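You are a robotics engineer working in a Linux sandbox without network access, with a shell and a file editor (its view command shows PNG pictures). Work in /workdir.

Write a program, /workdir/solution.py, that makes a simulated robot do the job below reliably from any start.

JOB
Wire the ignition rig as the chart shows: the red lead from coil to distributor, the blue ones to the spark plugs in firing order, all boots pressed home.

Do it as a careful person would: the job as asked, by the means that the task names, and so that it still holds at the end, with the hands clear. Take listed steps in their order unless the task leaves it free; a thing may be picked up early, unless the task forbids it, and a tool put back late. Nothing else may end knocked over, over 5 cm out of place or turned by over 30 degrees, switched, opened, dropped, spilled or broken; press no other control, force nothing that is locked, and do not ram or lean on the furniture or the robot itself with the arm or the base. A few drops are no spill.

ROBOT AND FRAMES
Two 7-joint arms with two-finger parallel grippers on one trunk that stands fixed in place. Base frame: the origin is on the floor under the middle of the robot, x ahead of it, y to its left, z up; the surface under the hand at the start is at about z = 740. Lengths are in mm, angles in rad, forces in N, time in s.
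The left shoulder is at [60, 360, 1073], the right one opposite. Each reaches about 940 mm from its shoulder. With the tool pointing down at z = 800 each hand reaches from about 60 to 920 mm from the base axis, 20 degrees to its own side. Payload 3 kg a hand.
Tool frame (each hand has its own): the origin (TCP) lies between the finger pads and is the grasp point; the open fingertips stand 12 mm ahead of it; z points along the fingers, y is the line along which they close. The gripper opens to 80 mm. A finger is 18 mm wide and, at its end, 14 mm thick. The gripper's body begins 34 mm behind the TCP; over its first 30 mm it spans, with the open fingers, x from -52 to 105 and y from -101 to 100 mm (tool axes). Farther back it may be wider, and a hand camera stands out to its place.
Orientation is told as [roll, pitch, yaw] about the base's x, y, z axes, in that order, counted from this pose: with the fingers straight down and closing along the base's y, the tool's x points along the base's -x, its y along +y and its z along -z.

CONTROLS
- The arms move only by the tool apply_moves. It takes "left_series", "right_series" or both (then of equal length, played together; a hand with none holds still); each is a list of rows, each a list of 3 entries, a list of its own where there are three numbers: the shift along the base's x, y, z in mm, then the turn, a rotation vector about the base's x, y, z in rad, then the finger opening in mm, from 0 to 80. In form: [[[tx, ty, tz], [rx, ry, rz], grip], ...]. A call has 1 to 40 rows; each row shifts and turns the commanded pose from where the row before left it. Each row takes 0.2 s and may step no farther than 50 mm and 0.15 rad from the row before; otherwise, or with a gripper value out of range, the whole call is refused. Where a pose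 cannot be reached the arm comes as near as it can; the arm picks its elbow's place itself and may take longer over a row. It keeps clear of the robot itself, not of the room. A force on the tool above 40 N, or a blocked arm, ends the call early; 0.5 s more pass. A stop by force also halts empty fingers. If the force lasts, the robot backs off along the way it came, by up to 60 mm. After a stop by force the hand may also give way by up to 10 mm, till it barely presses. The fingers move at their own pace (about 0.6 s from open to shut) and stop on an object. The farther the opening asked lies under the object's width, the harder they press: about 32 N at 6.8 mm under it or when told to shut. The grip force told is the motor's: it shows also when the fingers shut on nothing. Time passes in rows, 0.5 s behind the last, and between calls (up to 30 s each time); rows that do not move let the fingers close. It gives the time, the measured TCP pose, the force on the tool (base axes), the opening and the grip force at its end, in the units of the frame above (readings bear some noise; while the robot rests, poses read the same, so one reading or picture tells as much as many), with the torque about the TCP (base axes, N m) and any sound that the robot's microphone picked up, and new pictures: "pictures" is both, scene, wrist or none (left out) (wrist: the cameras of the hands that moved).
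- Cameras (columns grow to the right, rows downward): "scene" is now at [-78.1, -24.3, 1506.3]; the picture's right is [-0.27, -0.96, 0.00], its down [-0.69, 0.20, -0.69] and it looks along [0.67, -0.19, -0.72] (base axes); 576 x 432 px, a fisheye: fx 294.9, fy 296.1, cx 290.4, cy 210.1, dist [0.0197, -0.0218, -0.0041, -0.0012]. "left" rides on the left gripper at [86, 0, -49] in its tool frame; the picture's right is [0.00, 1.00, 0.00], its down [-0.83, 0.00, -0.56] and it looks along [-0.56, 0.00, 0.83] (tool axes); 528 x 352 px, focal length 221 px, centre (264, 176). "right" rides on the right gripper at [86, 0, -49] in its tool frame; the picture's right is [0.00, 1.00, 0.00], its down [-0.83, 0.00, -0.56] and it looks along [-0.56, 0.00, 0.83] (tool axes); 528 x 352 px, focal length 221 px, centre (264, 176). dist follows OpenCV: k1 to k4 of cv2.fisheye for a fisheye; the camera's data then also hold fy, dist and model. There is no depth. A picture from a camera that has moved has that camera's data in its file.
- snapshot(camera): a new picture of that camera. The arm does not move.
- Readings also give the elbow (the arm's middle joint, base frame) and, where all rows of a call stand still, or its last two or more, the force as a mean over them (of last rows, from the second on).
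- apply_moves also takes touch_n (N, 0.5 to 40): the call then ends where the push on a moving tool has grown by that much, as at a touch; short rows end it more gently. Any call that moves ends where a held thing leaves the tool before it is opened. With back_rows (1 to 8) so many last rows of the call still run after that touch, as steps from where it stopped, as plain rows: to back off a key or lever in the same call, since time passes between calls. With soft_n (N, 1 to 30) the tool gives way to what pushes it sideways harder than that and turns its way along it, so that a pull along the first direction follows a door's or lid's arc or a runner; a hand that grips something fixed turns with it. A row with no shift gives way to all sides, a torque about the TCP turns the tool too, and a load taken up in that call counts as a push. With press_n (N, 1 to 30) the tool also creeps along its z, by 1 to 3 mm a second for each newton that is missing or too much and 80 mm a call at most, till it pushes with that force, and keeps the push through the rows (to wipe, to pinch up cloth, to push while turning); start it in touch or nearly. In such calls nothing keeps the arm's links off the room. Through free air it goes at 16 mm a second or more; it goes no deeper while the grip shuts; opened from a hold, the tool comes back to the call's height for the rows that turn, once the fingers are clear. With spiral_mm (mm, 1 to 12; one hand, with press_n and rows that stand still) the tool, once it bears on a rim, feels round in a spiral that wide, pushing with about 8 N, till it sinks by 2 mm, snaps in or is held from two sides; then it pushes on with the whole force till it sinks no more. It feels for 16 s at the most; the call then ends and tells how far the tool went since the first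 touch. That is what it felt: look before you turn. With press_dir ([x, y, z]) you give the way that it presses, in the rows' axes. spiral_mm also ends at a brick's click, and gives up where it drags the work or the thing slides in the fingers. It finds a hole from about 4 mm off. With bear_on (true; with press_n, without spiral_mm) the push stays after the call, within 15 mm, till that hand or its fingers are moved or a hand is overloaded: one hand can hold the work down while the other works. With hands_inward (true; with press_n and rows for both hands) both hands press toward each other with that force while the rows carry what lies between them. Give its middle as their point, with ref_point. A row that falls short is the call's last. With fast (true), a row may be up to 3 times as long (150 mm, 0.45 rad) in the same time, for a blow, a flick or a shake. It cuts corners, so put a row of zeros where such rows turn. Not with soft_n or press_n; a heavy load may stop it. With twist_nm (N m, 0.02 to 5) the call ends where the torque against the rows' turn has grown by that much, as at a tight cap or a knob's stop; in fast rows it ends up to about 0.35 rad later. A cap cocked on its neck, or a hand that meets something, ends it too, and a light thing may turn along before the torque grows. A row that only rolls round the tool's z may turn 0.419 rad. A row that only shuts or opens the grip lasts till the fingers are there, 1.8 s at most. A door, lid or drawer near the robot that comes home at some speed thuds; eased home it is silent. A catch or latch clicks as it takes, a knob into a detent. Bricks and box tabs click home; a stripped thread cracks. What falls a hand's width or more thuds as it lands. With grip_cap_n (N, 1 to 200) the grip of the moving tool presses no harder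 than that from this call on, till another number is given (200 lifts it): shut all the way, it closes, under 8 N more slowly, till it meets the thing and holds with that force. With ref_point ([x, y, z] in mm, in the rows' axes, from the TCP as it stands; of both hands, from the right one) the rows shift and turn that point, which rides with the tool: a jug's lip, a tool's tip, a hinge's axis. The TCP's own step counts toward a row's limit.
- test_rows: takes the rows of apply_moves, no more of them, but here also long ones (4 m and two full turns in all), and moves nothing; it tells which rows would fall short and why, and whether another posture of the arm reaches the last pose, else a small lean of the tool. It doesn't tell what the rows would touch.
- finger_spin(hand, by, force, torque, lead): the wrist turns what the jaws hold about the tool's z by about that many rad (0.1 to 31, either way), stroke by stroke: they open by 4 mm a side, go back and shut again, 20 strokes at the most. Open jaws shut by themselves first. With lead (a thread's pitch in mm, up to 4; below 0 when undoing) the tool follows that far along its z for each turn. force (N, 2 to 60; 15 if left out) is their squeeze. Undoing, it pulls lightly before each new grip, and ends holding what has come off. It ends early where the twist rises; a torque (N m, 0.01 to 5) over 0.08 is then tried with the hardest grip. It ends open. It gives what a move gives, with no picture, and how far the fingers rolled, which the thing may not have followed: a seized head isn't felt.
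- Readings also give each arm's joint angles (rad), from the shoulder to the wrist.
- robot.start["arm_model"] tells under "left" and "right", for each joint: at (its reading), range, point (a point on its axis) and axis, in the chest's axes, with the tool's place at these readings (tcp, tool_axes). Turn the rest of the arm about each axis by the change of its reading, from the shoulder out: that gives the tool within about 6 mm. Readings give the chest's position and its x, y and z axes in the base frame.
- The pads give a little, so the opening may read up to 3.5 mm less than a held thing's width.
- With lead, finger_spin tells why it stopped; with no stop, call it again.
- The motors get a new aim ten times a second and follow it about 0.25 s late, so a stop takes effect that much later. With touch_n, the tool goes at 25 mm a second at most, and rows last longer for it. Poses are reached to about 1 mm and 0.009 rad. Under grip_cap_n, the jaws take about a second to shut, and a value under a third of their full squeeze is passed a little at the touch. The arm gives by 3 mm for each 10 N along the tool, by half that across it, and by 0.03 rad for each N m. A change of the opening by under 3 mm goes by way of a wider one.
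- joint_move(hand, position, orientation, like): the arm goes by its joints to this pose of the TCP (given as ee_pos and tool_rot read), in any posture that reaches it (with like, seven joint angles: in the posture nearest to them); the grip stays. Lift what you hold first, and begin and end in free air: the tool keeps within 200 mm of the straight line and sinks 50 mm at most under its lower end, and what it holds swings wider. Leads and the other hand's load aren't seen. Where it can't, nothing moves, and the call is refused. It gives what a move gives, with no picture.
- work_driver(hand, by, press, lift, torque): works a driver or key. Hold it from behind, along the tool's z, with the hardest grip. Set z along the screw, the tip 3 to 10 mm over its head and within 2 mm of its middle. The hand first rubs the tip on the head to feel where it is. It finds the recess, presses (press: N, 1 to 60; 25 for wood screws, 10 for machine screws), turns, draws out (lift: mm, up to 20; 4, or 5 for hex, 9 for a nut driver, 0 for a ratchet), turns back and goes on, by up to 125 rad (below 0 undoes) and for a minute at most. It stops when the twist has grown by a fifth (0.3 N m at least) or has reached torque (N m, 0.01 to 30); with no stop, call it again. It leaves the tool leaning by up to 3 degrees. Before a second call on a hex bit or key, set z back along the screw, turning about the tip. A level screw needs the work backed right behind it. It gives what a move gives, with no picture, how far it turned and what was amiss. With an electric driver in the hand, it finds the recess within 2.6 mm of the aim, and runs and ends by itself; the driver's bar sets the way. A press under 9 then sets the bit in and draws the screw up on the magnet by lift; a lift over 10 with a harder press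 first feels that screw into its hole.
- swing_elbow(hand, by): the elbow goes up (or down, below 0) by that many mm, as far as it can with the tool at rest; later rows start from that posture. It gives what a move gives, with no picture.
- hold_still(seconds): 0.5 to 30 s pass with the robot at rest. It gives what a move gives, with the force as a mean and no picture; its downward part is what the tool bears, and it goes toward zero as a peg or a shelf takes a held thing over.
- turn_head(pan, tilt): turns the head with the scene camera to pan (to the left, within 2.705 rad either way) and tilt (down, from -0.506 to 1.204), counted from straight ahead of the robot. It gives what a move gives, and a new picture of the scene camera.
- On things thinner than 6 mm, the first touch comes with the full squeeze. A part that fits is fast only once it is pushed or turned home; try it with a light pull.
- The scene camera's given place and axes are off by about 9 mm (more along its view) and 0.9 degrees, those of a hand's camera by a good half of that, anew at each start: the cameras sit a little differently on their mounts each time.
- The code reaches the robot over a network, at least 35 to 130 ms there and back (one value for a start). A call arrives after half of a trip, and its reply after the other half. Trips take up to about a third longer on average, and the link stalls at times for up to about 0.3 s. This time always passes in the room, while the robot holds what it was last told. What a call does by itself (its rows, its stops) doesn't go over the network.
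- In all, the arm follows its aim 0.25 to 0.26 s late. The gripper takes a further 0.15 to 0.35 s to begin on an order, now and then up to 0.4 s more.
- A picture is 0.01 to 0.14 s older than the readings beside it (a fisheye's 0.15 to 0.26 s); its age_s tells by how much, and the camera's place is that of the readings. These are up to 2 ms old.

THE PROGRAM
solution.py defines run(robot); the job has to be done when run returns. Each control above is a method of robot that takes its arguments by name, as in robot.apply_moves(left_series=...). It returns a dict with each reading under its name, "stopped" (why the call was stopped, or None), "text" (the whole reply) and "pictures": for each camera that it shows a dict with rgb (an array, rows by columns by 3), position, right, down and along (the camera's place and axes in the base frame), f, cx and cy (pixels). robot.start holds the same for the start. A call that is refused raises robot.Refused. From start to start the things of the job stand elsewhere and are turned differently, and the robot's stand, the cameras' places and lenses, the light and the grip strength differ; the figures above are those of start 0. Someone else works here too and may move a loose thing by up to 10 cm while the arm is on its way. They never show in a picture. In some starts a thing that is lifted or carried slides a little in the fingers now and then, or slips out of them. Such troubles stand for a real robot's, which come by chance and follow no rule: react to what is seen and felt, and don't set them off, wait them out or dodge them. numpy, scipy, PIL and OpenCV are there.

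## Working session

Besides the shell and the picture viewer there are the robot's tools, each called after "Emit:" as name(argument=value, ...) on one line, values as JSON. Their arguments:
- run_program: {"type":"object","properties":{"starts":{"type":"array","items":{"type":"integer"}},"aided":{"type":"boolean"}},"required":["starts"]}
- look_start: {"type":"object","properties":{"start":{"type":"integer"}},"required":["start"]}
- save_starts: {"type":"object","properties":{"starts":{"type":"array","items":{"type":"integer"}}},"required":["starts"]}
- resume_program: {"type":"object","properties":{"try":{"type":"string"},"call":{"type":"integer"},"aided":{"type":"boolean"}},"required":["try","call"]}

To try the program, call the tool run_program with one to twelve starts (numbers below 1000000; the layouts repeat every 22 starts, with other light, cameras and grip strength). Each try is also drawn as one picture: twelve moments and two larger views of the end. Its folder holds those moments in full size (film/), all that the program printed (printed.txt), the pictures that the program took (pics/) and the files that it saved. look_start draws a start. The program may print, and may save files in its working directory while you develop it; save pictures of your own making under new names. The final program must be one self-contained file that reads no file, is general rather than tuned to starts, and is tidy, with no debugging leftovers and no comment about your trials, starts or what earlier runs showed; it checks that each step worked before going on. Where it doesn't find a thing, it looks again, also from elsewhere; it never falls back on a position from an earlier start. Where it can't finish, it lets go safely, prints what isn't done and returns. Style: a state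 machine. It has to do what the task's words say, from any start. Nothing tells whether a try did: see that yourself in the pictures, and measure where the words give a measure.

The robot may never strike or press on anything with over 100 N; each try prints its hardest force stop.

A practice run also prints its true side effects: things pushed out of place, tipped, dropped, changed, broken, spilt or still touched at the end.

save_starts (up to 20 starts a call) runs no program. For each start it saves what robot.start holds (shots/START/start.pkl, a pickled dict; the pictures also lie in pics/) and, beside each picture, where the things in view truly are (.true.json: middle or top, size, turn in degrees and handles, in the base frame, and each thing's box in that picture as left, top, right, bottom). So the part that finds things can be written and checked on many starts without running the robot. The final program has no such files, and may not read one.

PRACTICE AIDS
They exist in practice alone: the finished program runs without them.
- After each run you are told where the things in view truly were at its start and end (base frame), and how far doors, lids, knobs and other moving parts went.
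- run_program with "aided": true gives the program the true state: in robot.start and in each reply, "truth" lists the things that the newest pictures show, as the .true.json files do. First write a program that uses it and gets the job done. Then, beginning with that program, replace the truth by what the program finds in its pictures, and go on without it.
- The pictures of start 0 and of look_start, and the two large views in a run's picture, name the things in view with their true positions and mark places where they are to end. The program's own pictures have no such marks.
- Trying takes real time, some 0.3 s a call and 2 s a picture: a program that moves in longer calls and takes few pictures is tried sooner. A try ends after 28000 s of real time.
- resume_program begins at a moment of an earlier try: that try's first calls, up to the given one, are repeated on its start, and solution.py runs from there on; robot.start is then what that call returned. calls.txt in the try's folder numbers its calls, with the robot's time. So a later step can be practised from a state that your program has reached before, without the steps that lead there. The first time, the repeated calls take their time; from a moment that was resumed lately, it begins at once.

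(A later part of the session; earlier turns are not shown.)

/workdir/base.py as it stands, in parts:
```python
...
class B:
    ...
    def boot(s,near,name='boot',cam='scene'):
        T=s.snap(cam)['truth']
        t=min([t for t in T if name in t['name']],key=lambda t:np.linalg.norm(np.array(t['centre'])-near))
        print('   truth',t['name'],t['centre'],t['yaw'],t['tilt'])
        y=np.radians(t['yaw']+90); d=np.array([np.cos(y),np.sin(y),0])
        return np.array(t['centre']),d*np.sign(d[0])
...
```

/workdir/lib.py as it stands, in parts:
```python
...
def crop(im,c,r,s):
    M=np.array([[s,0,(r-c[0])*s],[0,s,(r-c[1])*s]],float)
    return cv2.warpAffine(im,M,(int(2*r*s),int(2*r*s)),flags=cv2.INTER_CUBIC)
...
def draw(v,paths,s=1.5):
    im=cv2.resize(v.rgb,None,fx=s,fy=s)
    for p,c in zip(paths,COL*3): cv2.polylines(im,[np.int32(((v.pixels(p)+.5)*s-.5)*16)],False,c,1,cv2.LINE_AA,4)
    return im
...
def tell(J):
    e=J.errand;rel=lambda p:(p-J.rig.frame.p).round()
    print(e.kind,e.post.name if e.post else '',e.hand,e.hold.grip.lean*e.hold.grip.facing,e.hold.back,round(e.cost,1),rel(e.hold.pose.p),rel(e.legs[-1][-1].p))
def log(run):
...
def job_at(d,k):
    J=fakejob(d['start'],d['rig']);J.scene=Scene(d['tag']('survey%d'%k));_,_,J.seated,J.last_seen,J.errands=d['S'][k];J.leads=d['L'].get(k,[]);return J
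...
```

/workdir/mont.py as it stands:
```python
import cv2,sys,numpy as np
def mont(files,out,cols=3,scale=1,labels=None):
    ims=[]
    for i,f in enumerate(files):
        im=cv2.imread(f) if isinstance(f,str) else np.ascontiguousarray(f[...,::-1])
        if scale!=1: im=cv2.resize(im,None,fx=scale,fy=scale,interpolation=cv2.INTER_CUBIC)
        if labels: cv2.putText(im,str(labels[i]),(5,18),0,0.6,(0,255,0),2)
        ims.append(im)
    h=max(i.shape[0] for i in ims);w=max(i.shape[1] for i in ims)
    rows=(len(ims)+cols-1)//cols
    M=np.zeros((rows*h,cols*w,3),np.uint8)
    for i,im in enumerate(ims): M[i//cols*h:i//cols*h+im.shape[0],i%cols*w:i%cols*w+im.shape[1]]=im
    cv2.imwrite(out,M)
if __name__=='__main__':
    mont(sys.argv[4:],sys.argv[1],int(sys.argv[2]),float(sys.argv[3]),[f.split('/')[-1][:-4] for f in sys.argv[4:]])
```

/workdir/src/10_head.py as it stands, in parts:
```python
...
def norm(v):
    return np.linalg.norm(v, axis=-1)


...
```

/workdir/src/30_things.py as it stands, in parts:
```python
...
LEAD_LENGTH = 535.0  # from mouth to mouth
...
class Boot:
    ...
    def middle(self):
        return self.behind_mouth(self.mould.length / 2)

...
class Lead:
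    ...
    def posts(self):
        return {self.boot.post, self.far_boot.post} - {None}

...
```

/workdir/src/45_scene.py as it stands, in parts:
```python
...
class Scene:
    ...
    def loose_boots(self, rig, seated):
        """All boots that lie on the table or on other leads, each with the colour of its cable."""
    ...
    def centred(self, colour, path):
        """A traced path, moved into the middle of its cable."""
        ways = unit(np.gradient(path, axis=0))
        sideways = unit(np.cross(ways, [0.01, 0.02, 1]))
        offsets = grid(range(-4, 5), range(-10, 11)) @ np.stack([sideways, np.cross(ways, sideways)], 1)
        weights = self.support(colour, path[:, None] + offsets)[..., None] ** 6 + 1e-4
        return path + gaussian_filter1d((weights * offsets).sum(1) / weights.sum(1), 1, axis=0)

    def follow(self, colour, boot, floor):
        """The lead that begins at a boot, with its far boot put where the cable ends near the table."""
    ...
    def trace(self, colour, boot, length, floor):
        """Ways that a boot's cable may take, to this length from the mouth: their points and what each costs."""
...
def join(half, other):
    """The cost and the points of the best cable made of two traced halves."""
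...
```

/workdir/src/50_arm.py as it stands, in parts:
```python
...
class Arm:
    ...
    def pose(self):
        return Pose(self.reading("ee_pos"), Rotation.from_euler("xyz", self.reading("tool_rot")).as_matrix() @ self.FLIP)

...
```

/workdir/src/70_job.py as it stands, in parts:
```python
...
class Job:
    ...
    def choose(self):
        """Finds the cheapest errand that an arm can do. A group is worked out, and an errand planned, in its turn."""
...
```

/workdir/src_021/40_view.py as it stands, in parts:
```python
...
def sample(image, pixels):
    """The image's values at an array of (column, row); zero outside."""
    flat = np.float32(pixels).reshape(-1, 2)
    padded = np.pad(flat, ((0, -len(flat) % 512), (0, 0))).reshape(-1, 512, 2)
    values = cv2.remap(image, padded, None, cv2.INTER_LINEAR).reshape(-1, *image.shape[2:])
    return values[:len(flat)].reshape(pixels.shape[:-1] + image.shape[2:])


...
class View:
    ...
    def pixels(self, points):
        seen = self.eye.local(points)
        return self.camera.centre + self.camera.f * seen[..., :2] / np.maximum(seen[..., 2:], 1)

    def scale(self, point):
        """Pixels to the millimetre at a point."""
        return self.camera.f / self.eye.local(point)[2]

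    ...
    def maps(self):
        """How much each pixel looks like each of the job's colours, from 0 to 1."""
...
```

```bash
cd /workdir && for s in 7 10 21; do echo "=== $s"; grep -v -e gripped -e carried runs/022_start$s/log.txt | cut -c1-170 | sed 's/; the commanded pose.*//; s/ views \([0-9]*\) cpu [0-9]*/ v\1/; s/ cpu [0-9]*$//; s/ #[0-9]* t[0-9]*//' | awk '/seat plug 1/{f=1} f||/^E/||/^[a-z]/' ; done
```

```text
=== 7
rig [ 706.9 -159.9  739.7] -0.13
E1 aside  left grip 0.35 back 0 cost 0.4 from [-123, -9, 16] to [-9, 658, 19]
E2 aside  left grip 0.35 back 0 cost 1.2 from [-186, 145, 16] to [-9, 538, 19]
E3 aside  left grip 0.35 back 0 cost 2.3 from [-132, 345, 16] to [-59, 408, 19]
E4 aside  left grip -0.05 back 43 cost 8.6 from [-102, 130, 13] to [-152, 278, 19]
E5 uncross +1  right grip 0.35 back 0 cost 3.8 from [-104, -221, 17] to [-72, -316, 19]
E6 seat coil right grip 0.35 back 0 cost 0.0 from [-52, -235, 17] to [-73, -120, 53]
E7 seat centre right grip 0.72 back 0 cost 0.0 from [-187, -279, 18] to [0, -7, 149]
E8 seat plug 2 left grip 0.35 back 0 cost 0.0 from [-109, 278, 16] to [-89, 229, 53]
E9 seat plug 4 left grip 0.35 back 0 cost 0.0 from [-56, 408, 16] to [-90, 137, 53]
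E10 seat plug 3 left grip 0.35 back 0 cost 0.0 from [-7, 537, 16] to [-90, 183, 53]
E11 seat plug 1 left grip -0.20 back 0 cost 0.5 from [-6, 659, 16] to [-90, 275, 52]
  S11 v14 b plug 4--276,-48,9@-91R | b plug 2--265,47,10@-88R | b plug 3--245,4,9@-83R | b plug 1-?-246,38,10@-79R
E12 draw by cable  right grip 0.05 back 178 cost 3.9 from [-282, 214, 13] to [-265, 202, 23]
     #736 force right [3.6, -1.2, -3.6] [-264, 201, 161]
  S12 v14 b plug 4--200,-45,9@-70R | b plug 2--195,49,9@-67R | b plug 3--103,68,9@-34R | b plug 1-?-131,86,3@-34R
E13 draw by cable  right grip 0.05 back 34 cost 1.9 from [-161, 106, 13] to [-266, 124, 23]
  S13 v14 b plug 2--195,49,9@-67R | b plug 4--200,-45,9@-69R | b plug 3--261,55,9@-89R | b plug 1-?-222,21,4@-60R
E14 draw by cable  right grip 0.05 back 82 cost 2.5 from [-261, 95, 14] to [-224, 114, 23]
  S14 v14 b plug 2--191,51,10@-69R | b plug 3--198,57,25@-67R | b plug 4--116,11,10@-42R | b plug 1-?-155,44,9@-39R
E15 draw by cable  right grip 0.05 back 130 cost 2.9 from [-229, 146, 24] to [-270, 195, 23]
     #923 force right [-1.7, -2.9, 6.0] [-270, 195, 25]
  S15 v14 b plug 2--190,50,9@-67R | b plug 4--115,10,10@-44R | b plug 3--270,75,9@-92R | b plug 1-?-156,45,17@-38R
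E16 draw by cable  right grip 0.05 back 58 cost 2.7 from [-203, 82, 19] to [-267, 123, 23]
     #984 joint_move heard=thud stopped=None
  S16 v14 b plug 2--187,51,9@-67R | b plug 1--263,8,9@-89R | b plug 3--208,38,9@-76R | b plug 4-?-262,10,15@-92R
E17 seat near left left grip 0.72 back 0 cost 0.0 from [-263, 10, 17] to [-22, 30, 149]
  S17 v14 b plug 2--187,51,9@-67R | b plug 3--208,38,9@-74R | b plug 4-?-23,20,117@-4R
E18 draw by cable  right grip 0.05 back 142 cost 9.0 from [-252, 175, 13] to [-264, 88, 23]
  S18 v14 b plug 2--203,-26,9@-79R | b plug 3--225,-31,9@-79R | b plug 4-?-16,22,118@11R
E19 seat far left left grip 0.72 back 0 cost 16.6 from [-225, -29, 17] to [21, 30, 149]
     #1178 force left [-6.4, 7.4, 30.7] [-223, -27, 32]
grasp: the left hand is caught on something
     #1179 joint_move heard=None stopped=stopped (left hand): the force on the tool passed its limit at 40 N (t
  S19 v14 b plug 3--229,-31,9@-83R | b plug 2--189,-20,9@-72R | b plug 4-?-21,9,108@-8R
E20 draw by cable  right grip 0.05 back 202 cost 13.3 from [-287, 162, 13] to [-273, 150, 23]
     #1237 force right [-1.8, -2.4, 11.9] [-285, 163, 19]
     #1238 force right [-0.6, -2.0, 14.4] [-285, 163, 19]
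  S20 v14 b plug 2--165,-1,9@-65R | b plug 3--175,-27,9@-67R | b plug 4-?-18,11,107@3R
E21 draw by cable  right grip 0.05 back 118 cost 13.4 from [-226, 81, 13] to [-270, 66, 23]
     #1300 force right [-2.5, -2.2, 16.7] [-225, 81, 19]
     #1301 force right [0.5, -0.6, 12.8] [-224, 82, 20]
grasp: the fingers stand 0.0 mm apart, not 7
  S21 v14 b plug 2--164,-1,9@-61R | b plug 3--174,-26,9@-67R | b plug 4-?-24,12,107@-3R
E22 draw by cable  right grip 0.05 back 142 cost 13.5 from [-241, 100, 13] to [-271, 90, 23]
     #1356 force right [-1.6, -5.3, 14.5] [-240, 101, 19]
     #1357 force right [3.2, 0.2, 13.8] [-238, 102, 19]
grasp: the fingers stand 0.2 mm apart, not 7
     #1360 force right [9.0, 3.8, -8.5] [-246, 104, 131]
     #1362 force right [34.0, 2.0, -9.2] [-300, 152, 50]
  S22 v14 b plug 2--162,0,9@-62R | b plug 3--170,-23,9@-65R | b plug 4-?-23,18,114@10R
    OFF {'near left': 2.1}
E23 draw by cable  right grip 0.05 back 154 cost 15.4 from [-250, 109, 13] to [-271, 177, 23]
     #1420 force right [-2.9, -4.6, 15.4] [-249, 110, 19]
     #1421 force right [-0.3, 0.5, 21.3] [-247, 111, 19]
grasp: the fingers stand 2.1 mm apart, not 7
  S23 v14 b plug 2--160,2,9@-60R | b plug 3--168,-23,9@-61R | b plug 4-?-24,16,112@-8R
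    OFF {'near left': 2.1}
E24 draw by cable  right grip 0.05 back 130 cost 14.6 from [-234, 90, 13] to [-270, 153, 23]
     #1476 force right [-2.1, -1.5, 11.5] [-233, 91, 19]
     #1477 force right [2.0, 2.1, 13.8] [-232, 93, 19]
grasp: the fingers stand 0.0 mm apart, not 7
     #1480 force right [7.0, 1.1, -5.5] [-239, 93, 133]
     #1482 force right [16.7, 0.8, -5.2] [-290, 151, 55]
  S24 v14 b plug 2--159,2,9@-60R | b plug 3--167,-22,9@-61R | b plug 4-?-25,18,113@17R
    OFF {'plug 4': 2.2, 'near left': 2.1}
Not done: plug 3 to the far left tower; plug 4 to the far right tower; plug 2 to the near right tower
sim 2276 real 1938 cpu 227 setbacks 5 errands 24
=== 10
rig [ 606.8 -109.7  740.1] 0.11
E1 aside  left grip -0.20 back 0 cost 0.9 from [-137, 100, 16] to [-11, 658, 19]
E2 aside  left grip 0.35 back 0 cost 1.3 from [-162, 240, 16] to [-11, 528, 19]
E3 aside  left grip 0.35 back 0 cost 2.3 from [-82, 360, 16] to [-86, 408, 19]
E4 aside  left grip 0.72 back 0 cost 7.9 from [-80, -29, 16] to [-111, 268, 19]
E5 uncross -1  right grip 0.05 back 34 cost 4.9 from [-137, -207, 13] to [-81, -234, 19]
E6 aside  right grip 0.05 back 34 cost 3.0 from [-78, -211, 15] to [-81, -234, 19]
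E7 seat coil right grip 0.35 back 0 cost 0.0 from [-46, -243, 16] to [-73, -121, 53]
E8 seat centre right grip 0.72 back 0 cost 0.0 from [-184, -284, 16] to [0, -7, 149]
E9 seat plug 2 left grip 0.35 back 0 cost 0.0 from [-109, 267, 16] to [-90, 228, 53]
E10 seat plug 4 left grip 0.35 back 0 cost 0.0 from [-84, 407, 16] to [-90, 136, 53]
E11 seat plug 3 left grip -0.20 back 0 cost 0.5 from [-9, 527, 16] to [-90, 182, 53]
E12 seat plug 1 left grip -0.20 back 0 cost 0.5 from [-9, 657, 21] to [-92, 274, 52]
     #683 spiral ['the left tool went since the first touch: [9.4, 1.1, 3.8]', 'stopped in row 5 (left hand): it sank and bears again, or is held from two sides; the comm
  S12 v14 b plug 2--262,40,9@-87R | b plug 4--272,-47,9@-86R | b plug 3--196,1,9@-66R | b plug 1-?-264,48,9@-87R
E13 draw by cable  right grip 0.05 back 214 cost 3.5 from [-282, 261, 13] to [-280, 268, 23]
grasp: the cable is no longer where it was
  S13 v14 b plug 4--272,-46,9@-87R | b plug 2--262,41,9@-88R | b plug 3--196,1,9@-67R | b plug 1-?-263,50,9@-87R
E14 draw by cable  right grip 0.05 back 214 cost 5.3 from [-281, 261, 15] to [-280, 268, 23]
     #787 force right [-0.3, -2.0, 8.9] [-281, 262, 20]
     #788 force right [3.8, -2.4, 8.5] [-279, 262, 20]
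grasp: the fingers stand 0.0 mm apart, not 7
  S14 v14 b plug 4--272,-46,9@-89R | b plug 3--196,1,9@-67R | b plug 2--258,47,9@-85R | b plug 1-?-258,55,14@-83R
E15 draw by cable  right grip 0.05 back 154 cost 5.0 from [-282, 208, 13] to [-262, 211, 23]
     #843 force right [7.7, -2.8, -3.8] [-279, 207, 113]
carry: the right hand is caught on something
  S15 v14 b plug 2--242,49,9@-77R | b plug 4--243,-48,9@-85R | b plug 3--132,41,9@-50R | b plug 1-?-60,181,50@-6R
E16 draw by cable  right grip 0.05 back 34 cost 2.0 from [-96, 185, 49] to [-246, 73, 23]
     #901 joint_move heard=None stopped=stopped (right hand): the force on the tool passed its limit at 45 N (
     #901 force right [8.2, 5.7, -22.4] [-97, 181, 69]
carry: stopped (right hand): the force on the tool passed its limit at 45 N (the readings are from after the stop)
  S16 v14 b plug 2--242,49,9@-78R | b plug 4--243,-48,9@-83R | b plug 3--130,39,9@-49R | b plug 1-?-172,87,4@-45R
E17 draw by cable  right grip 0.05 back 34 cost 2.0 from [-197, 113, 13] to [-246, 73, 23]
     #958 force right [-1.3, -1.4, 10.2] [-245, 74, 27]
  S17 v14 b plug 4--243,-47,9@-83R | b plug 3--217,-20,14@-74R | b plug 1-?-241,47,8@-78R | b plug 2-?-242,49,13@-79R
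E18 draw by cable  right grip 0.05 back 190 cost 3.7 from [-285, 233, 13] to [-267, 199, 23]
  S18 v14 b plug 4--230,-48,9@-77R | b plug 3--192,-13,9@-71R | b plug 2--158,46,9@-58R | b plug 1-?-242,13,6@-76R
E19 draw by cable  right grip 0.05 back 34 cost 2.1 from [-251, 48, 13] to [-267, 98, 23]
  S19 v14 b plug 1--259,0,9@-85R | b plug 2--156,70,9@-60R | b plug 3--172,37,9@-65R | b plug 4-?-259,0,11@-85R
E20 seat near left left grip 0.72 back 0 cost 0.0 from [-259, 2, 16] to [-22, 30, 149]
  S20 v14 b plug 2--47,122,59@-15R | b plug 3-?-45,264,18@14L | b plug 4-?-49,265,13@17L
E21 draw by cable  right grip 0.05 back 118 cost 2.4 from [-159, 233, 33] to [-261, 138, 23]
     #1200 joint_move heard=None stopped=stopped (right hand): the force on the tool passed its limit at 46 N (
     #1200 force right [13.9, 0.7, -17.9] [-145, 221, 117]
carry: stopped (right hand): the force on the tool passed its limit at 46 N (the readings are from after the stop)
     #1201 force right [13.9, -1.2, -12.3] [-154, 229, 105]
  S21 v20 b plug 2-?-25,117,47@-13R | b plug 3-?-28,118,50@-13R
E22 draw by cable  right grip 0.05 back 46 cost 1.7 from [-74, 129, 58] to [-248, 67, 23]
     #1271 force right [-3.7, -3.0, 8.5] [-74, 130, 62]
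     #1272 force right [-3.7, 5.0, 7.2] [-76, 133, 62]
grasp: the fingers stand 0.1 mm apart, not 7
  S22 v20 b plug 2-?-25,121,49@-6R | b plug 3-?-25,115,45@-18R
E23 draw by cable  right grip 0.05 back 70 cost 1.9 from [-95, 126, 52] to [-252, 91, 23]
  S23 v20 b plug 2--233,24,9@-75R | b plug 3-?-30,126,36@1R
E24 draw by cable  right grip 0.05 back 34 cost 2.0 from [-66, 126, 46] to [-246, 56, 23]
     #1415 force right [-13.1, -7.7, 32.7] [-66, 127, 62]
grasp: the right hand is caught on something
  S24 v20 b plug 2--233,24,9@-76R | b plug 3-?-28,127,31@3R
Not done: plug 3 to the far left tower; plug 4 to the far right tower; plug 2 to the near right tower
sim 2235 real 1949 cpu 238 setbacks 7 errands 24
=== 21
rig [ 657.  -109.7  740. ] 0.01
E1 aside  left grip -0.20 back 0 cost 0.9 from [-156, 110, 16] to [-10, 658, 19]
E2 aside  left grip 0.35 back 0 cost 5.1 from [-142, 248, 16] to [-110, 528, 19]
E3 uncross +1  right grip 0.05 back 46 cost 3.1 from [-136, -201, 17] to [-115, -303, 19]
E4 aside  left grip -0.20 back 0 cost 6.9 from [-93, -9, 16] to [-110, 268, 19]
E5 uncross -1  right grip 0.05 back 46 cost 5.1 from [-108, -304, 14] to [-93, -230, 19]
E6 uncross +1  right grip 0.05 back 46 cost 3.1 from [-91, -230, 18] to [-115, -303, 19]
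E7 seat coil right grip 0.35 back 0 cost 0.0 from [-72, -250, 17] to [-73, -121, 53]
E8 seat centre right grip 0.72 back 0 cost 0.0 from [-185, -284, 17] to [0, -7, 149]
E9 seat plug 2 left grip 0.35 back 0 cost 0.0 from [-109, 268, 16] to [-90, 229, 52]
E10 seat plug 4 left grip 0.35 back 0 cost 0.0 from [-83, 384, 16] to [-90, 137, 53]
E11 seat plug 3 left grip 0.35 back 0 cost 0.0 from [-108, 527, 16] to [-90, 183, 53]
E12 seat plug 1 left grip -0.20 back 0 cost 0.5 from [-6, 657, 21] to [-92, 275, 52]
  S12 v14 b plug 4--268,-44,9@-87R | b plug 2--260,45,9@-85R | b plug 3--209,9,9@-73R | b plug 1-?-262,49,12@-88R
E13 draw by cable  right grip 0.05 back 166 cost 3.7 from [-283, 214, 13] to [-265, 223, 23]
     #743 force right [5.6, -1.0, -2.4] [-281, 212, 115]
     #744 force right [5.3, -2.0, -5.2] [-263, 221, 154]
  S13 v14 b plug 4--248,-44,9@-85R | b plug 2--199,66,9@-70R | b plug 3--110,73,9@-43R | b plug 1-?-135,96,8@-40R
E14 draw by cable  right grip 0.05 back 58 cost 4.8 from [-181, 135, 13] to [-268, 148, 23]
  S14 v14 b plug 2--199,66,9@-71R | b plug 4--247,-46,9@-83R | b plug 3--260,53,12@-90R | b plug 1-?-104,137,41@-13R
E15 draw by cable  right grip 0.05 back 34 cost 2.0 from [-139, 145, 41] to [-204, 70, 23]
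     #863 force right [19.5, -0.5, -22.0] [-133, 141, 99]
carry: the right hand is caught on something
  S15 v14 b plug 2--199,66,9@-70R | b plug 4--244,-49,9@-91R | b plug 3--247,50,12@-86R | b plug 1-?-250,37,-1@-88R
E16 draw by cable  right grip 0.05 back 46 cost 2.1 from [-251, 84, 14] to [-209, 81, 23]
     #918 force right [-1.5, -3.2, 12.5] [-250, 84, 18]
     #919 force right [-4.9, -1.6, 12.9] [-252, 84, 19]
     #923 force right [-1.0, -1.9, 13.8] [-208, 82, 29]
  S16 v14 b plug 2--198,64,9@-75R | b plug 4--236,-47,9@-85R | b plug 1--192,46,26@-73R | b plug 3-?-190,52,35@-63R
E17 seat near left left grip 0.72 back 0 cost 3.9 from [-193, 48, 33] to [-22, 30, 149]
  S17 v14 b plug 4--236,-47,9@-84R | b plug 2--198,67,9@-69R | b plug 3-?-22,24,118@-20R
choose: no hand can take the next lead; 5 leads are in sight
  S17 v14 b plug 2--198,67,9@-68R | b plug 4--236,-47,9@-84R | b plug 3-?-23,21,117@-34R
choose: no hand can take the next lead; 5 leads are in sight
  S17 v14 b plug 4--236,-47,9@-84R | b plug 2--198,67,9@-69R | b plug 3-?-20,18,116@-51R
choose: no hand can take the next lead; 5 leads are in sight
  S17 v14 b plug 4--237,-47,9@-83R | b plug 2--198,67,9@-69R | b plug 3-?-19,24,118@6R
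choose: no hand can take the next lead; 5 leads are in sight
  S17 v14 b plug 4--237,-47,9@-85R | b plug 2--198,67,9@-69R | b plug 3-?-20,22,119@-14R
choose: no hand can take the next lead; 5 leads are in sight
  S17 v14 b plug 4--236,-47,9@-83R | b plug 2--198,67,9@-69R | b plug 3-?-19,21,113@-19R
choose: no hand can take the next lead; 5 leads are in sight
  S17 v14 b plug 4--237,-47,9@-83R | b plug 2--198,67,9@-69R | b plug 3-?-18,22,119@-0R
choose: no hand can take the next lead; 5 leads are in sight
Not done: plug 3 to the far left tower; plug 4 to the far right tower; plug 2 to the near right tower
sim 1886 real 1616 cpu 185 setbacks 8 errands 17
```

```bash
cd /workdir && cat > t5.py <<'E'
from lib import *
ims=[]
for s,k in ((21,12),(10,12),(17,16)):
    d=log('022_start%d'%s)
    for t in ('grasp%d'%k,'carried%d'%k):
        v=d['tag'](t)[-1];ims.append(v.rgb)
    print([(np.array(t['centre'])-d['C']).round().tolist() for t in v.T if 'black' in t['name']])
    v=d['tag']('survey%d'%k)[2];ims.append(v.rgb)
    J=job_at(d,k-1);J.choose();tell(J);e=J.errand;a=J.arms[e.hand]
    for q in np.vstack([e.routes[2][-1:],e.routes[3][:6]]):
        P=a.joints.pose(q);ax=P.R@e.hold.pose.R.T@e.hold.lead.boot.axis;print((P.p-d['C']).round(),np.degrees([np.arctan2(ax[1],ax[0]),np.arcsin(ax[2])]).round(),end=';')
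    print()
mont(ims,'v/a.png',3)
E
python3 t5.py
```

```text
[[-268.0, -44.0, 9.0], [-211.0, 9.0, 10.0], [-103.0, 256.0, 30.0], [-262.0, 46.0, 9.0], [-40.0, -119.0, 45.0], [0.0, -0.0, 120.0]]
seat plug 1 left -0.2 0.0 0.5 [ -6. 657.  21.] [-92. 275.  52.]
[-107.  135.  395.] [-20.  13.];[-107.  135.  365.] [-20.  13.];[-107.  135.  335.] [-20.  13.];[-107.  149.  308.] [-20.   0.];[-107.  162.  280.] [-20.   0.];[-107.  176.  253.] [-20.   0.];[-107.  190.  225.] [-20.   0.];
[[-273.0, -45.0, 9.0], [-198.0, 3.0, 9.0], [-103.0, 259.0, 28.0], [-263.0, 43.0, 9.0], [0.0, -0.0, 120.0], [-40.0, -120.0, 45.0]]
seat plug 1 left -0.2 0.0 0.5 [ -9. 657.  21.] [-92. 274.  52.]
[-107.  135.  395.] [-20.  -0.];[-107.  135.  365.] [-20.  -0.];[-107.  135.  335.] [-20.  -0.];[-107.  149.  308.] [-20.  -0.];[-107.  162.  280.] [-20.  -0.];[-107.  176.  252.] [-20. -13.];[-107.  190.  225.] [-20. -13.];
[[-259.0, -45.0, 9.0], [-255.0, 3.0, 18.0], [-205.0, 95.0, 11.0], [-254.0, 50.0, 9.0], [0.0, -1.0, 120.0], [-40.0, -121.0, 45.0]]
seat plug 1 left -0.2 0.0 0.5 [ -9. 647.  16.] [-90. 275.  53.]
[-107.  135.  395.] [-20.   0.];[-107.  135.  365.] [-20.   0.];[-107.  135.  335.] [-20.   0.];[-107.  149.  307.] [-20.   0.];[-107.  162.  280.] [-20.   0.];[-107.  176.  252.] [-20.   0.];[-107.  190.  225.] [-20.   0.];
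```

View /workdir/v/a.png

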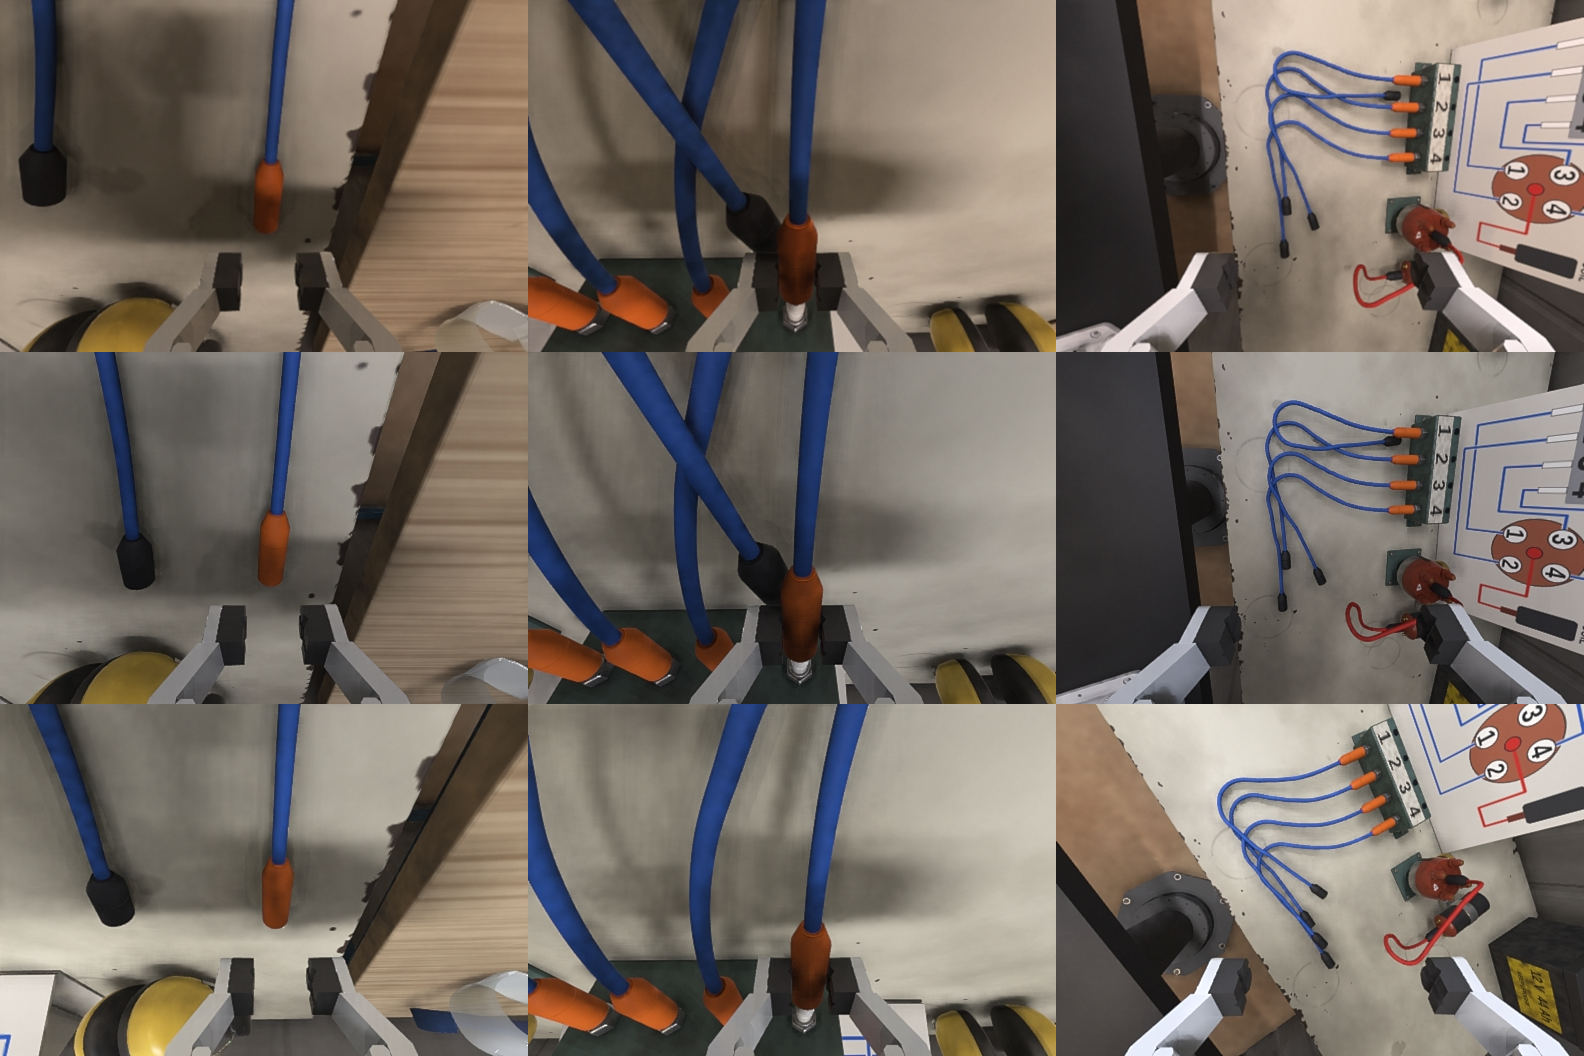

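```bash
cd /workdir
cat > t6.py <<'E'
from lib import *
import re
for f in sorted(glob.glob('runs/02[012]_start*')):
    txt=open(f+'/log.txt').read();d=None
    for m in re.finditer(r'E(\d+) seat plug ([13]) left (?:grip|lean) (\S+).*?from (\[.*?\])',txt):
        d=d or log(f[5:]);k=int(m[1])
        if k+1 not in d['S'] and k not in d['S']: continue
        def blacks(k):
            P=[np.array(t['centre'])-d['C'] for v in d['tag']('survey%d'%k)[:11] for t in v.T or [] if 'black' in t['name']]
            out=[]
            for p in P:
                if -100<p[1]<320 and p[2]<100 and all(norm(p-o)>8 for o in out): out.append(p)
            return out
        if 'plug '+m[2] not in d['S'][k][2]: continue
        a,b=blacks(k-1),blacks(k)
        print(f[5:],m[2],m[3],m[4],' '.join('%d,%d,%d'%tuple(p) for p in sorted(b,key=lambda p:p[1])))
E
python3 t6.py | sort -k2,2 -k3,3
```

```text
022_start0 1 -0.20 [20, 614, 16] -273,-47,9 -248,-2,18 -261,44,9 -55,273,13
022_start1 1 -0.20 [-10, 659, 16] -275,-45,8 -218,-20,8 -263,43,8 -205,125,8
022_start10 1 -0.20 [-9, 657, 21] -272,-45,8 -196,1,8 -262,42,8 -55,265,12
022_start14 1 -0.20 [19, 615, 15] -273,-51,8 -273,-3,21 -264,45,8 -75,189,8
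022_start17 1 -0.20 [-9, 647, 16] -257,-44,9 -254,3,18 -253,50,9 -208,87,11
022_start21 1 -0.20 [-6, 657, 21] -267,-44,9 -209,8,9 -260,45,9 -55,253,13
022_start3 1 -0.20 [-8, 656, 19] -263,-47,8 -249,-16,9 -240,29,8 -214,84,10
022_start7 1 -0.20 [-6, 659, 16] -276,-48,9 -244,4,9 -266,47,9 -53,279,13
022_start9 1 -0.20 [-11, 657, 17] -270,-46,9 -264,2,19 -261,46,9 -207,87,11
020_start4 1 0.35 [-59, 630, 16] -205,-27,9 -247,32,9 -190,64,9 -273,99,15
021_start0 1 0.35 [-70, 588, 17] -268,-50,10 -169,0,10 -262,37,10
021_start1 1 0.35 [-269, 588, 16] -269,-52,8 -265,0,17 -260,44,8
021_start12 1 0.35 [-94, 590, 16] -201,7,8 -257,40,8 -224,110,20 -47,203,8
021_start14 1 0.35 [-363, 414, 17] -271,-46,9 -243,-2,9
021_start16 1 0.35 [-272, 592, 16] -264,4,19 -265,43,9 -194,63,32 -283,314,10
021_start18 1 0.35 [-10, 589, 17] -272,-44,9 -252,43,9
021_start9 1 0.35 [-8, 664, 18] -269,-46,9 -262,1,19 -260,46,9 -222,95,12
022_start16 1 0.35 [-61, 277, 46] -261,-50,9 -191,3,9 -257,45,9 -181,102,12
022_start0 3 -0.20 [-7, 666, 20] -273,-47,9 -251,-3,18 -262,44,9
022_start1 3 -0.20 [-12, 659, 16] -275,-45,8 -253,-3,18 -264,43,8
022_start10 3 -0.20 [-9, 527, 16] -272,-45,8 -197,2,8 -263,42,8
022_start14 3 -0.20 [-5, 658, 15] -273,-51,8 -265,45,8 -54,187,12
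022_start16 3 -0.20 [-7, 657, 22] -262,-50,9 -192,4,9 -258,45,9
022_start3 3 -0.20 [-8, 518, 15] -263,-47,8 -249,-16,9 -241,29,8
022_start8 3 -0.20 [-10, 657, 20] -268,-47,8 -262,47,8 -56,162,12
020_start0 3 0.35 [-11, 611, 17] -238,-35,10 -244,72,12 -70,120,56 -132,184,12
020_start12 3 0.35 [-19, 630, 20] -196,-19,9 -222,8,9 -182,73,9
020_start2 3 0.35 [-20, 629, 16] -228,-27,9 -255,31,9 -238,64,9 -187,290,9
020_start7 3 0.35 [-18, 630, 17] -245,-32,10 -278,21,10 -252,27,16 -38,92,9
021_start0 3 0.35 [-105, 485, 17] -269,-50,10 -170,0,10 -262,37,10
021_start1 3 0.35 [-20, 475, 16] -269,-52,8 -265,1,16 -261,44,8
021_start12 3 0.35 [-1, 664, 20] -202,7,8 -257,40,8 -46,203,8
021_start14 3 0.35 [-9, 662, 17] -271,-46,9 -243,-1,9
021_start16 3 0.35 [-32, 545, 16] -262,4,19 -265,43,9 -284,314,10
021_start18 3 0.35 [-243, 648, 16] -272,-44,9 -252,42,9
021_start9 3 0.35 [-290, 585, 17] -269,-46,9 -261,1,19 -261,46,9
022_start17 3 0.35 [-9, 507, 16] -258,-44,9 -254,3,18 -253,50,9
022_start21 3 0.35 [-108, 527, 16] -268,-44,9 -210,9,9 -261,45,9
022_start7 3 0.35 [-7, 537, 16] -276,-47,9 -257,2,19 -267,48,9
022_start9 3 0.35 [-98, 494, 16] -271,-46,9 -264,2,19 -262,46,9
020_start4 3 0.55 [51, 445, 16] -206,-26,9 -247,33,9 -190,64,9
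```

```bash
cd /workdir && cat > t5.py <<'E'
from lib import *
ims=[]
for s,k,p in ((21,12,(-55,253,13)),(7,11,(-53,279,13)),(14,12,(-54,187,12)),(8,10,(-56,162,12))):
    d=log('022_start%d'%s);P=d['C']+p
    V=[v for v in d['tag']('survey%d'%k) if sample(v.unhidden,v.pixels(P[None]))[0]>.9]
    V=sorted(V,key=lambda v:-v.scale(P))[:5]
    for v in V:
        c=v.pixels(P);ims.append(np.vstack([np.uint8(np.clip(crop(v.rgb,c,30,4)*1.8,0,255))[30:-30],np.uint8(np.clip(crop(v.maps['black'],c,30,4),0,1)*255)[60:-60,:,None].repeat(3,2)]))
    print(s,[ (sample(np.float32(v.rgb),v.pixels(P[None]))[0]*140/v.camera.white).round() for v in V[:3]],[ (sample(np.float32(v.rgb),v.pixels((d['C']+(-25,115,8))[None]))[0]*140/v.camera.white).round() for v in V[:3]])
mont(ims,'v/a.png',5)
E
python3 t5.py
```

```text
21 [array([128.,  69.,  41.], dtype=float32), array([42., 43., 49.], dtype=float32), array([36., 38., 41.], dtype=float32)] [array([120., 121., 118.], dtype=float32), array([99., 99., 96.], dtype=float32), array([139.,  75.,  44.], dtype=float32)]
7 [array([31., 30., 32.], dtype=float32), array([201., 104.,  48.], dtype=float32), array([145.,  85.,  56.], dtype=float32)] [array([135., 138., 137.], dtype=float32), array([120., 122., 119.], dtype=float32), array([143.,  75.,  42.], dtype=float32)]
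14 [array([195., 103.,  45.], dtype=float32), array([62., 35., 26.], dtype=float32), array([143.,  71.,  28.], dtype=float32)] [array([110., 112., 108.], dtype=float32), array([123., 126., 123.], dtype=float32), array([134., 138., 135.], dtype=float32)]
8 [array([37., 39., 44.], dtype=float32), array([42., 43., 48.], dtype=float32), array([37., 38., 44.], dtype=float32)] [array([109., 110., 108.], dtype=float32), array([131., 134., 133.], dtype=float32), array([127., 128., 128.], dtype=float32)]
```

View /workdir/v/a.png

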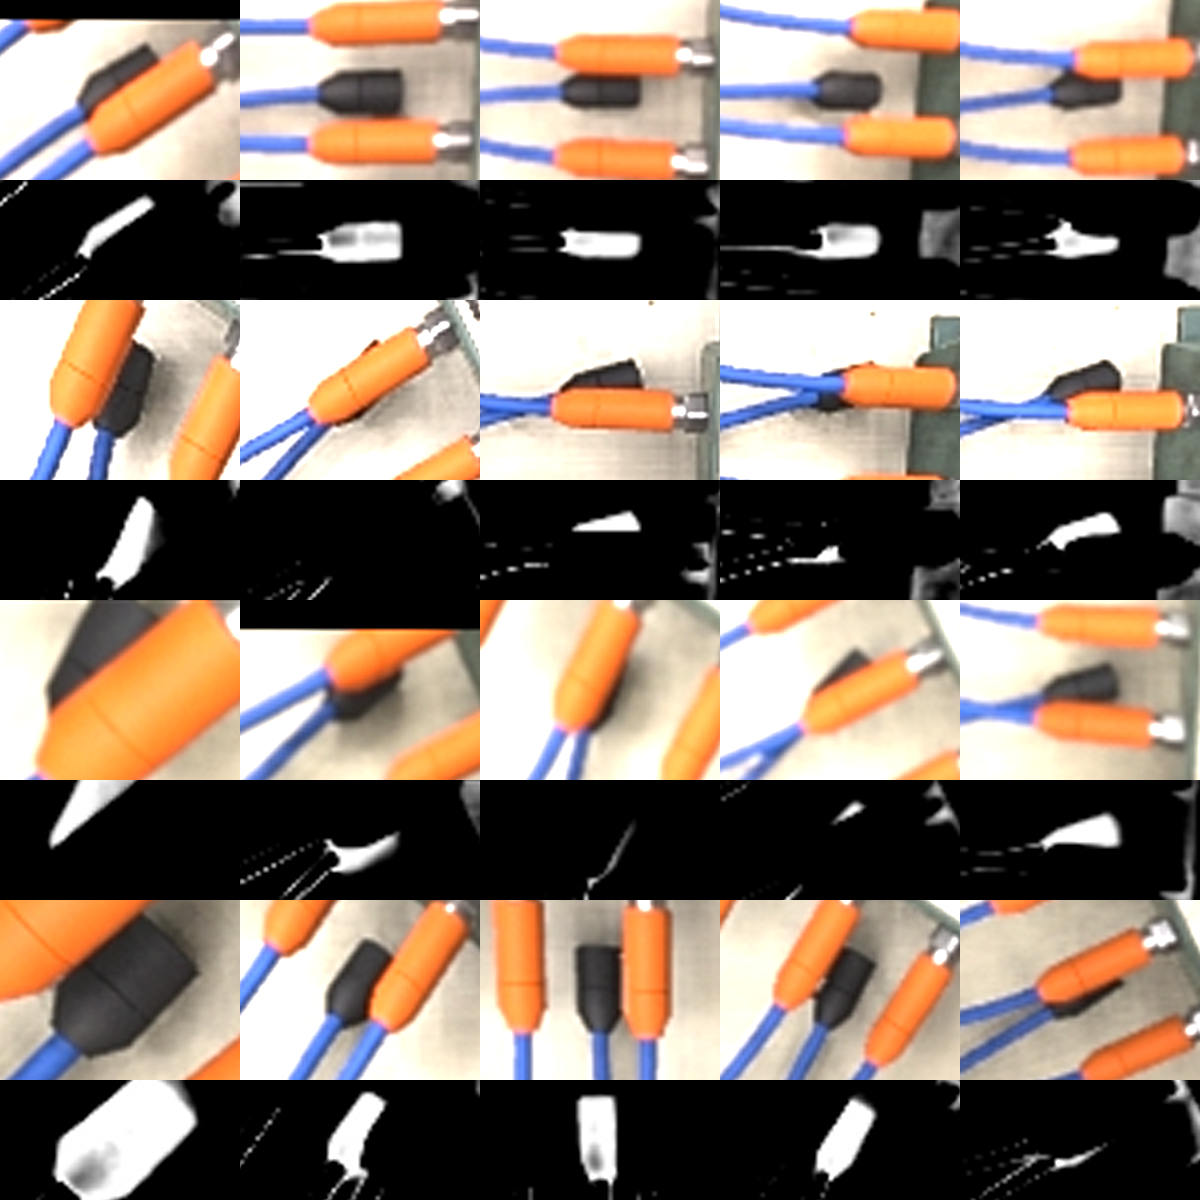

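```bash
cd /workdir
cat > t5.py <<'E'
from lib import *
d=log('022_start1');J=job_at(d,14);S=J.scene;rig=J.rig
seated=[rig.posts[n].seated() for n in sorted(J.seated)]
far=[b for b,c in S.loose_boots(rig,seated)];near=[b for b in seated if b.post in('plug 2','plug 3','plug 4')]
H={b:S.trace('blue',b,LEAD_LENGTH/2,rig.floor) for b in near+far}
print([(b.middle-d['C']).round() for b in far]);P=[]
for a in near:
    for b in far:
        c,p=join(H[a],H[b]);p=S.centred('blue',p);print(a.post,'%.1f len %.0f'%(c,norm(np.diff(p,axis=0)).sum()+86),end=' | ')
        if a.post!='plug 2' and b.middle[1]-d['C'][1]<10:P.append(p)
    print()
V=S.views
mont([V[1].rgb,V[2].rgb,V[5].rgb,d['tag']('survey13')[5].rgb,draw(V[5],P,1),d['tag']('carried14')[0].rgb],'v/a.png',3)
E
python3 t5.py
```

```text
[array([-233.,  -22.,   11.]), array([-201.,  -12.,    9.]), array([-253.,   44.,    9.])]
plug 2 6.4 len 541 | plug 2 6.1 len 541 | plug 2 0.7 len 536 | 
plug 3 0.9 len 532 | plug 3 0.9 len 533 | plug 3 31.6 len 565 | 
plug 4 1.5 len 541 | plug 4 1.4 len 539 | plug 4 17.0 len 557 | 
```

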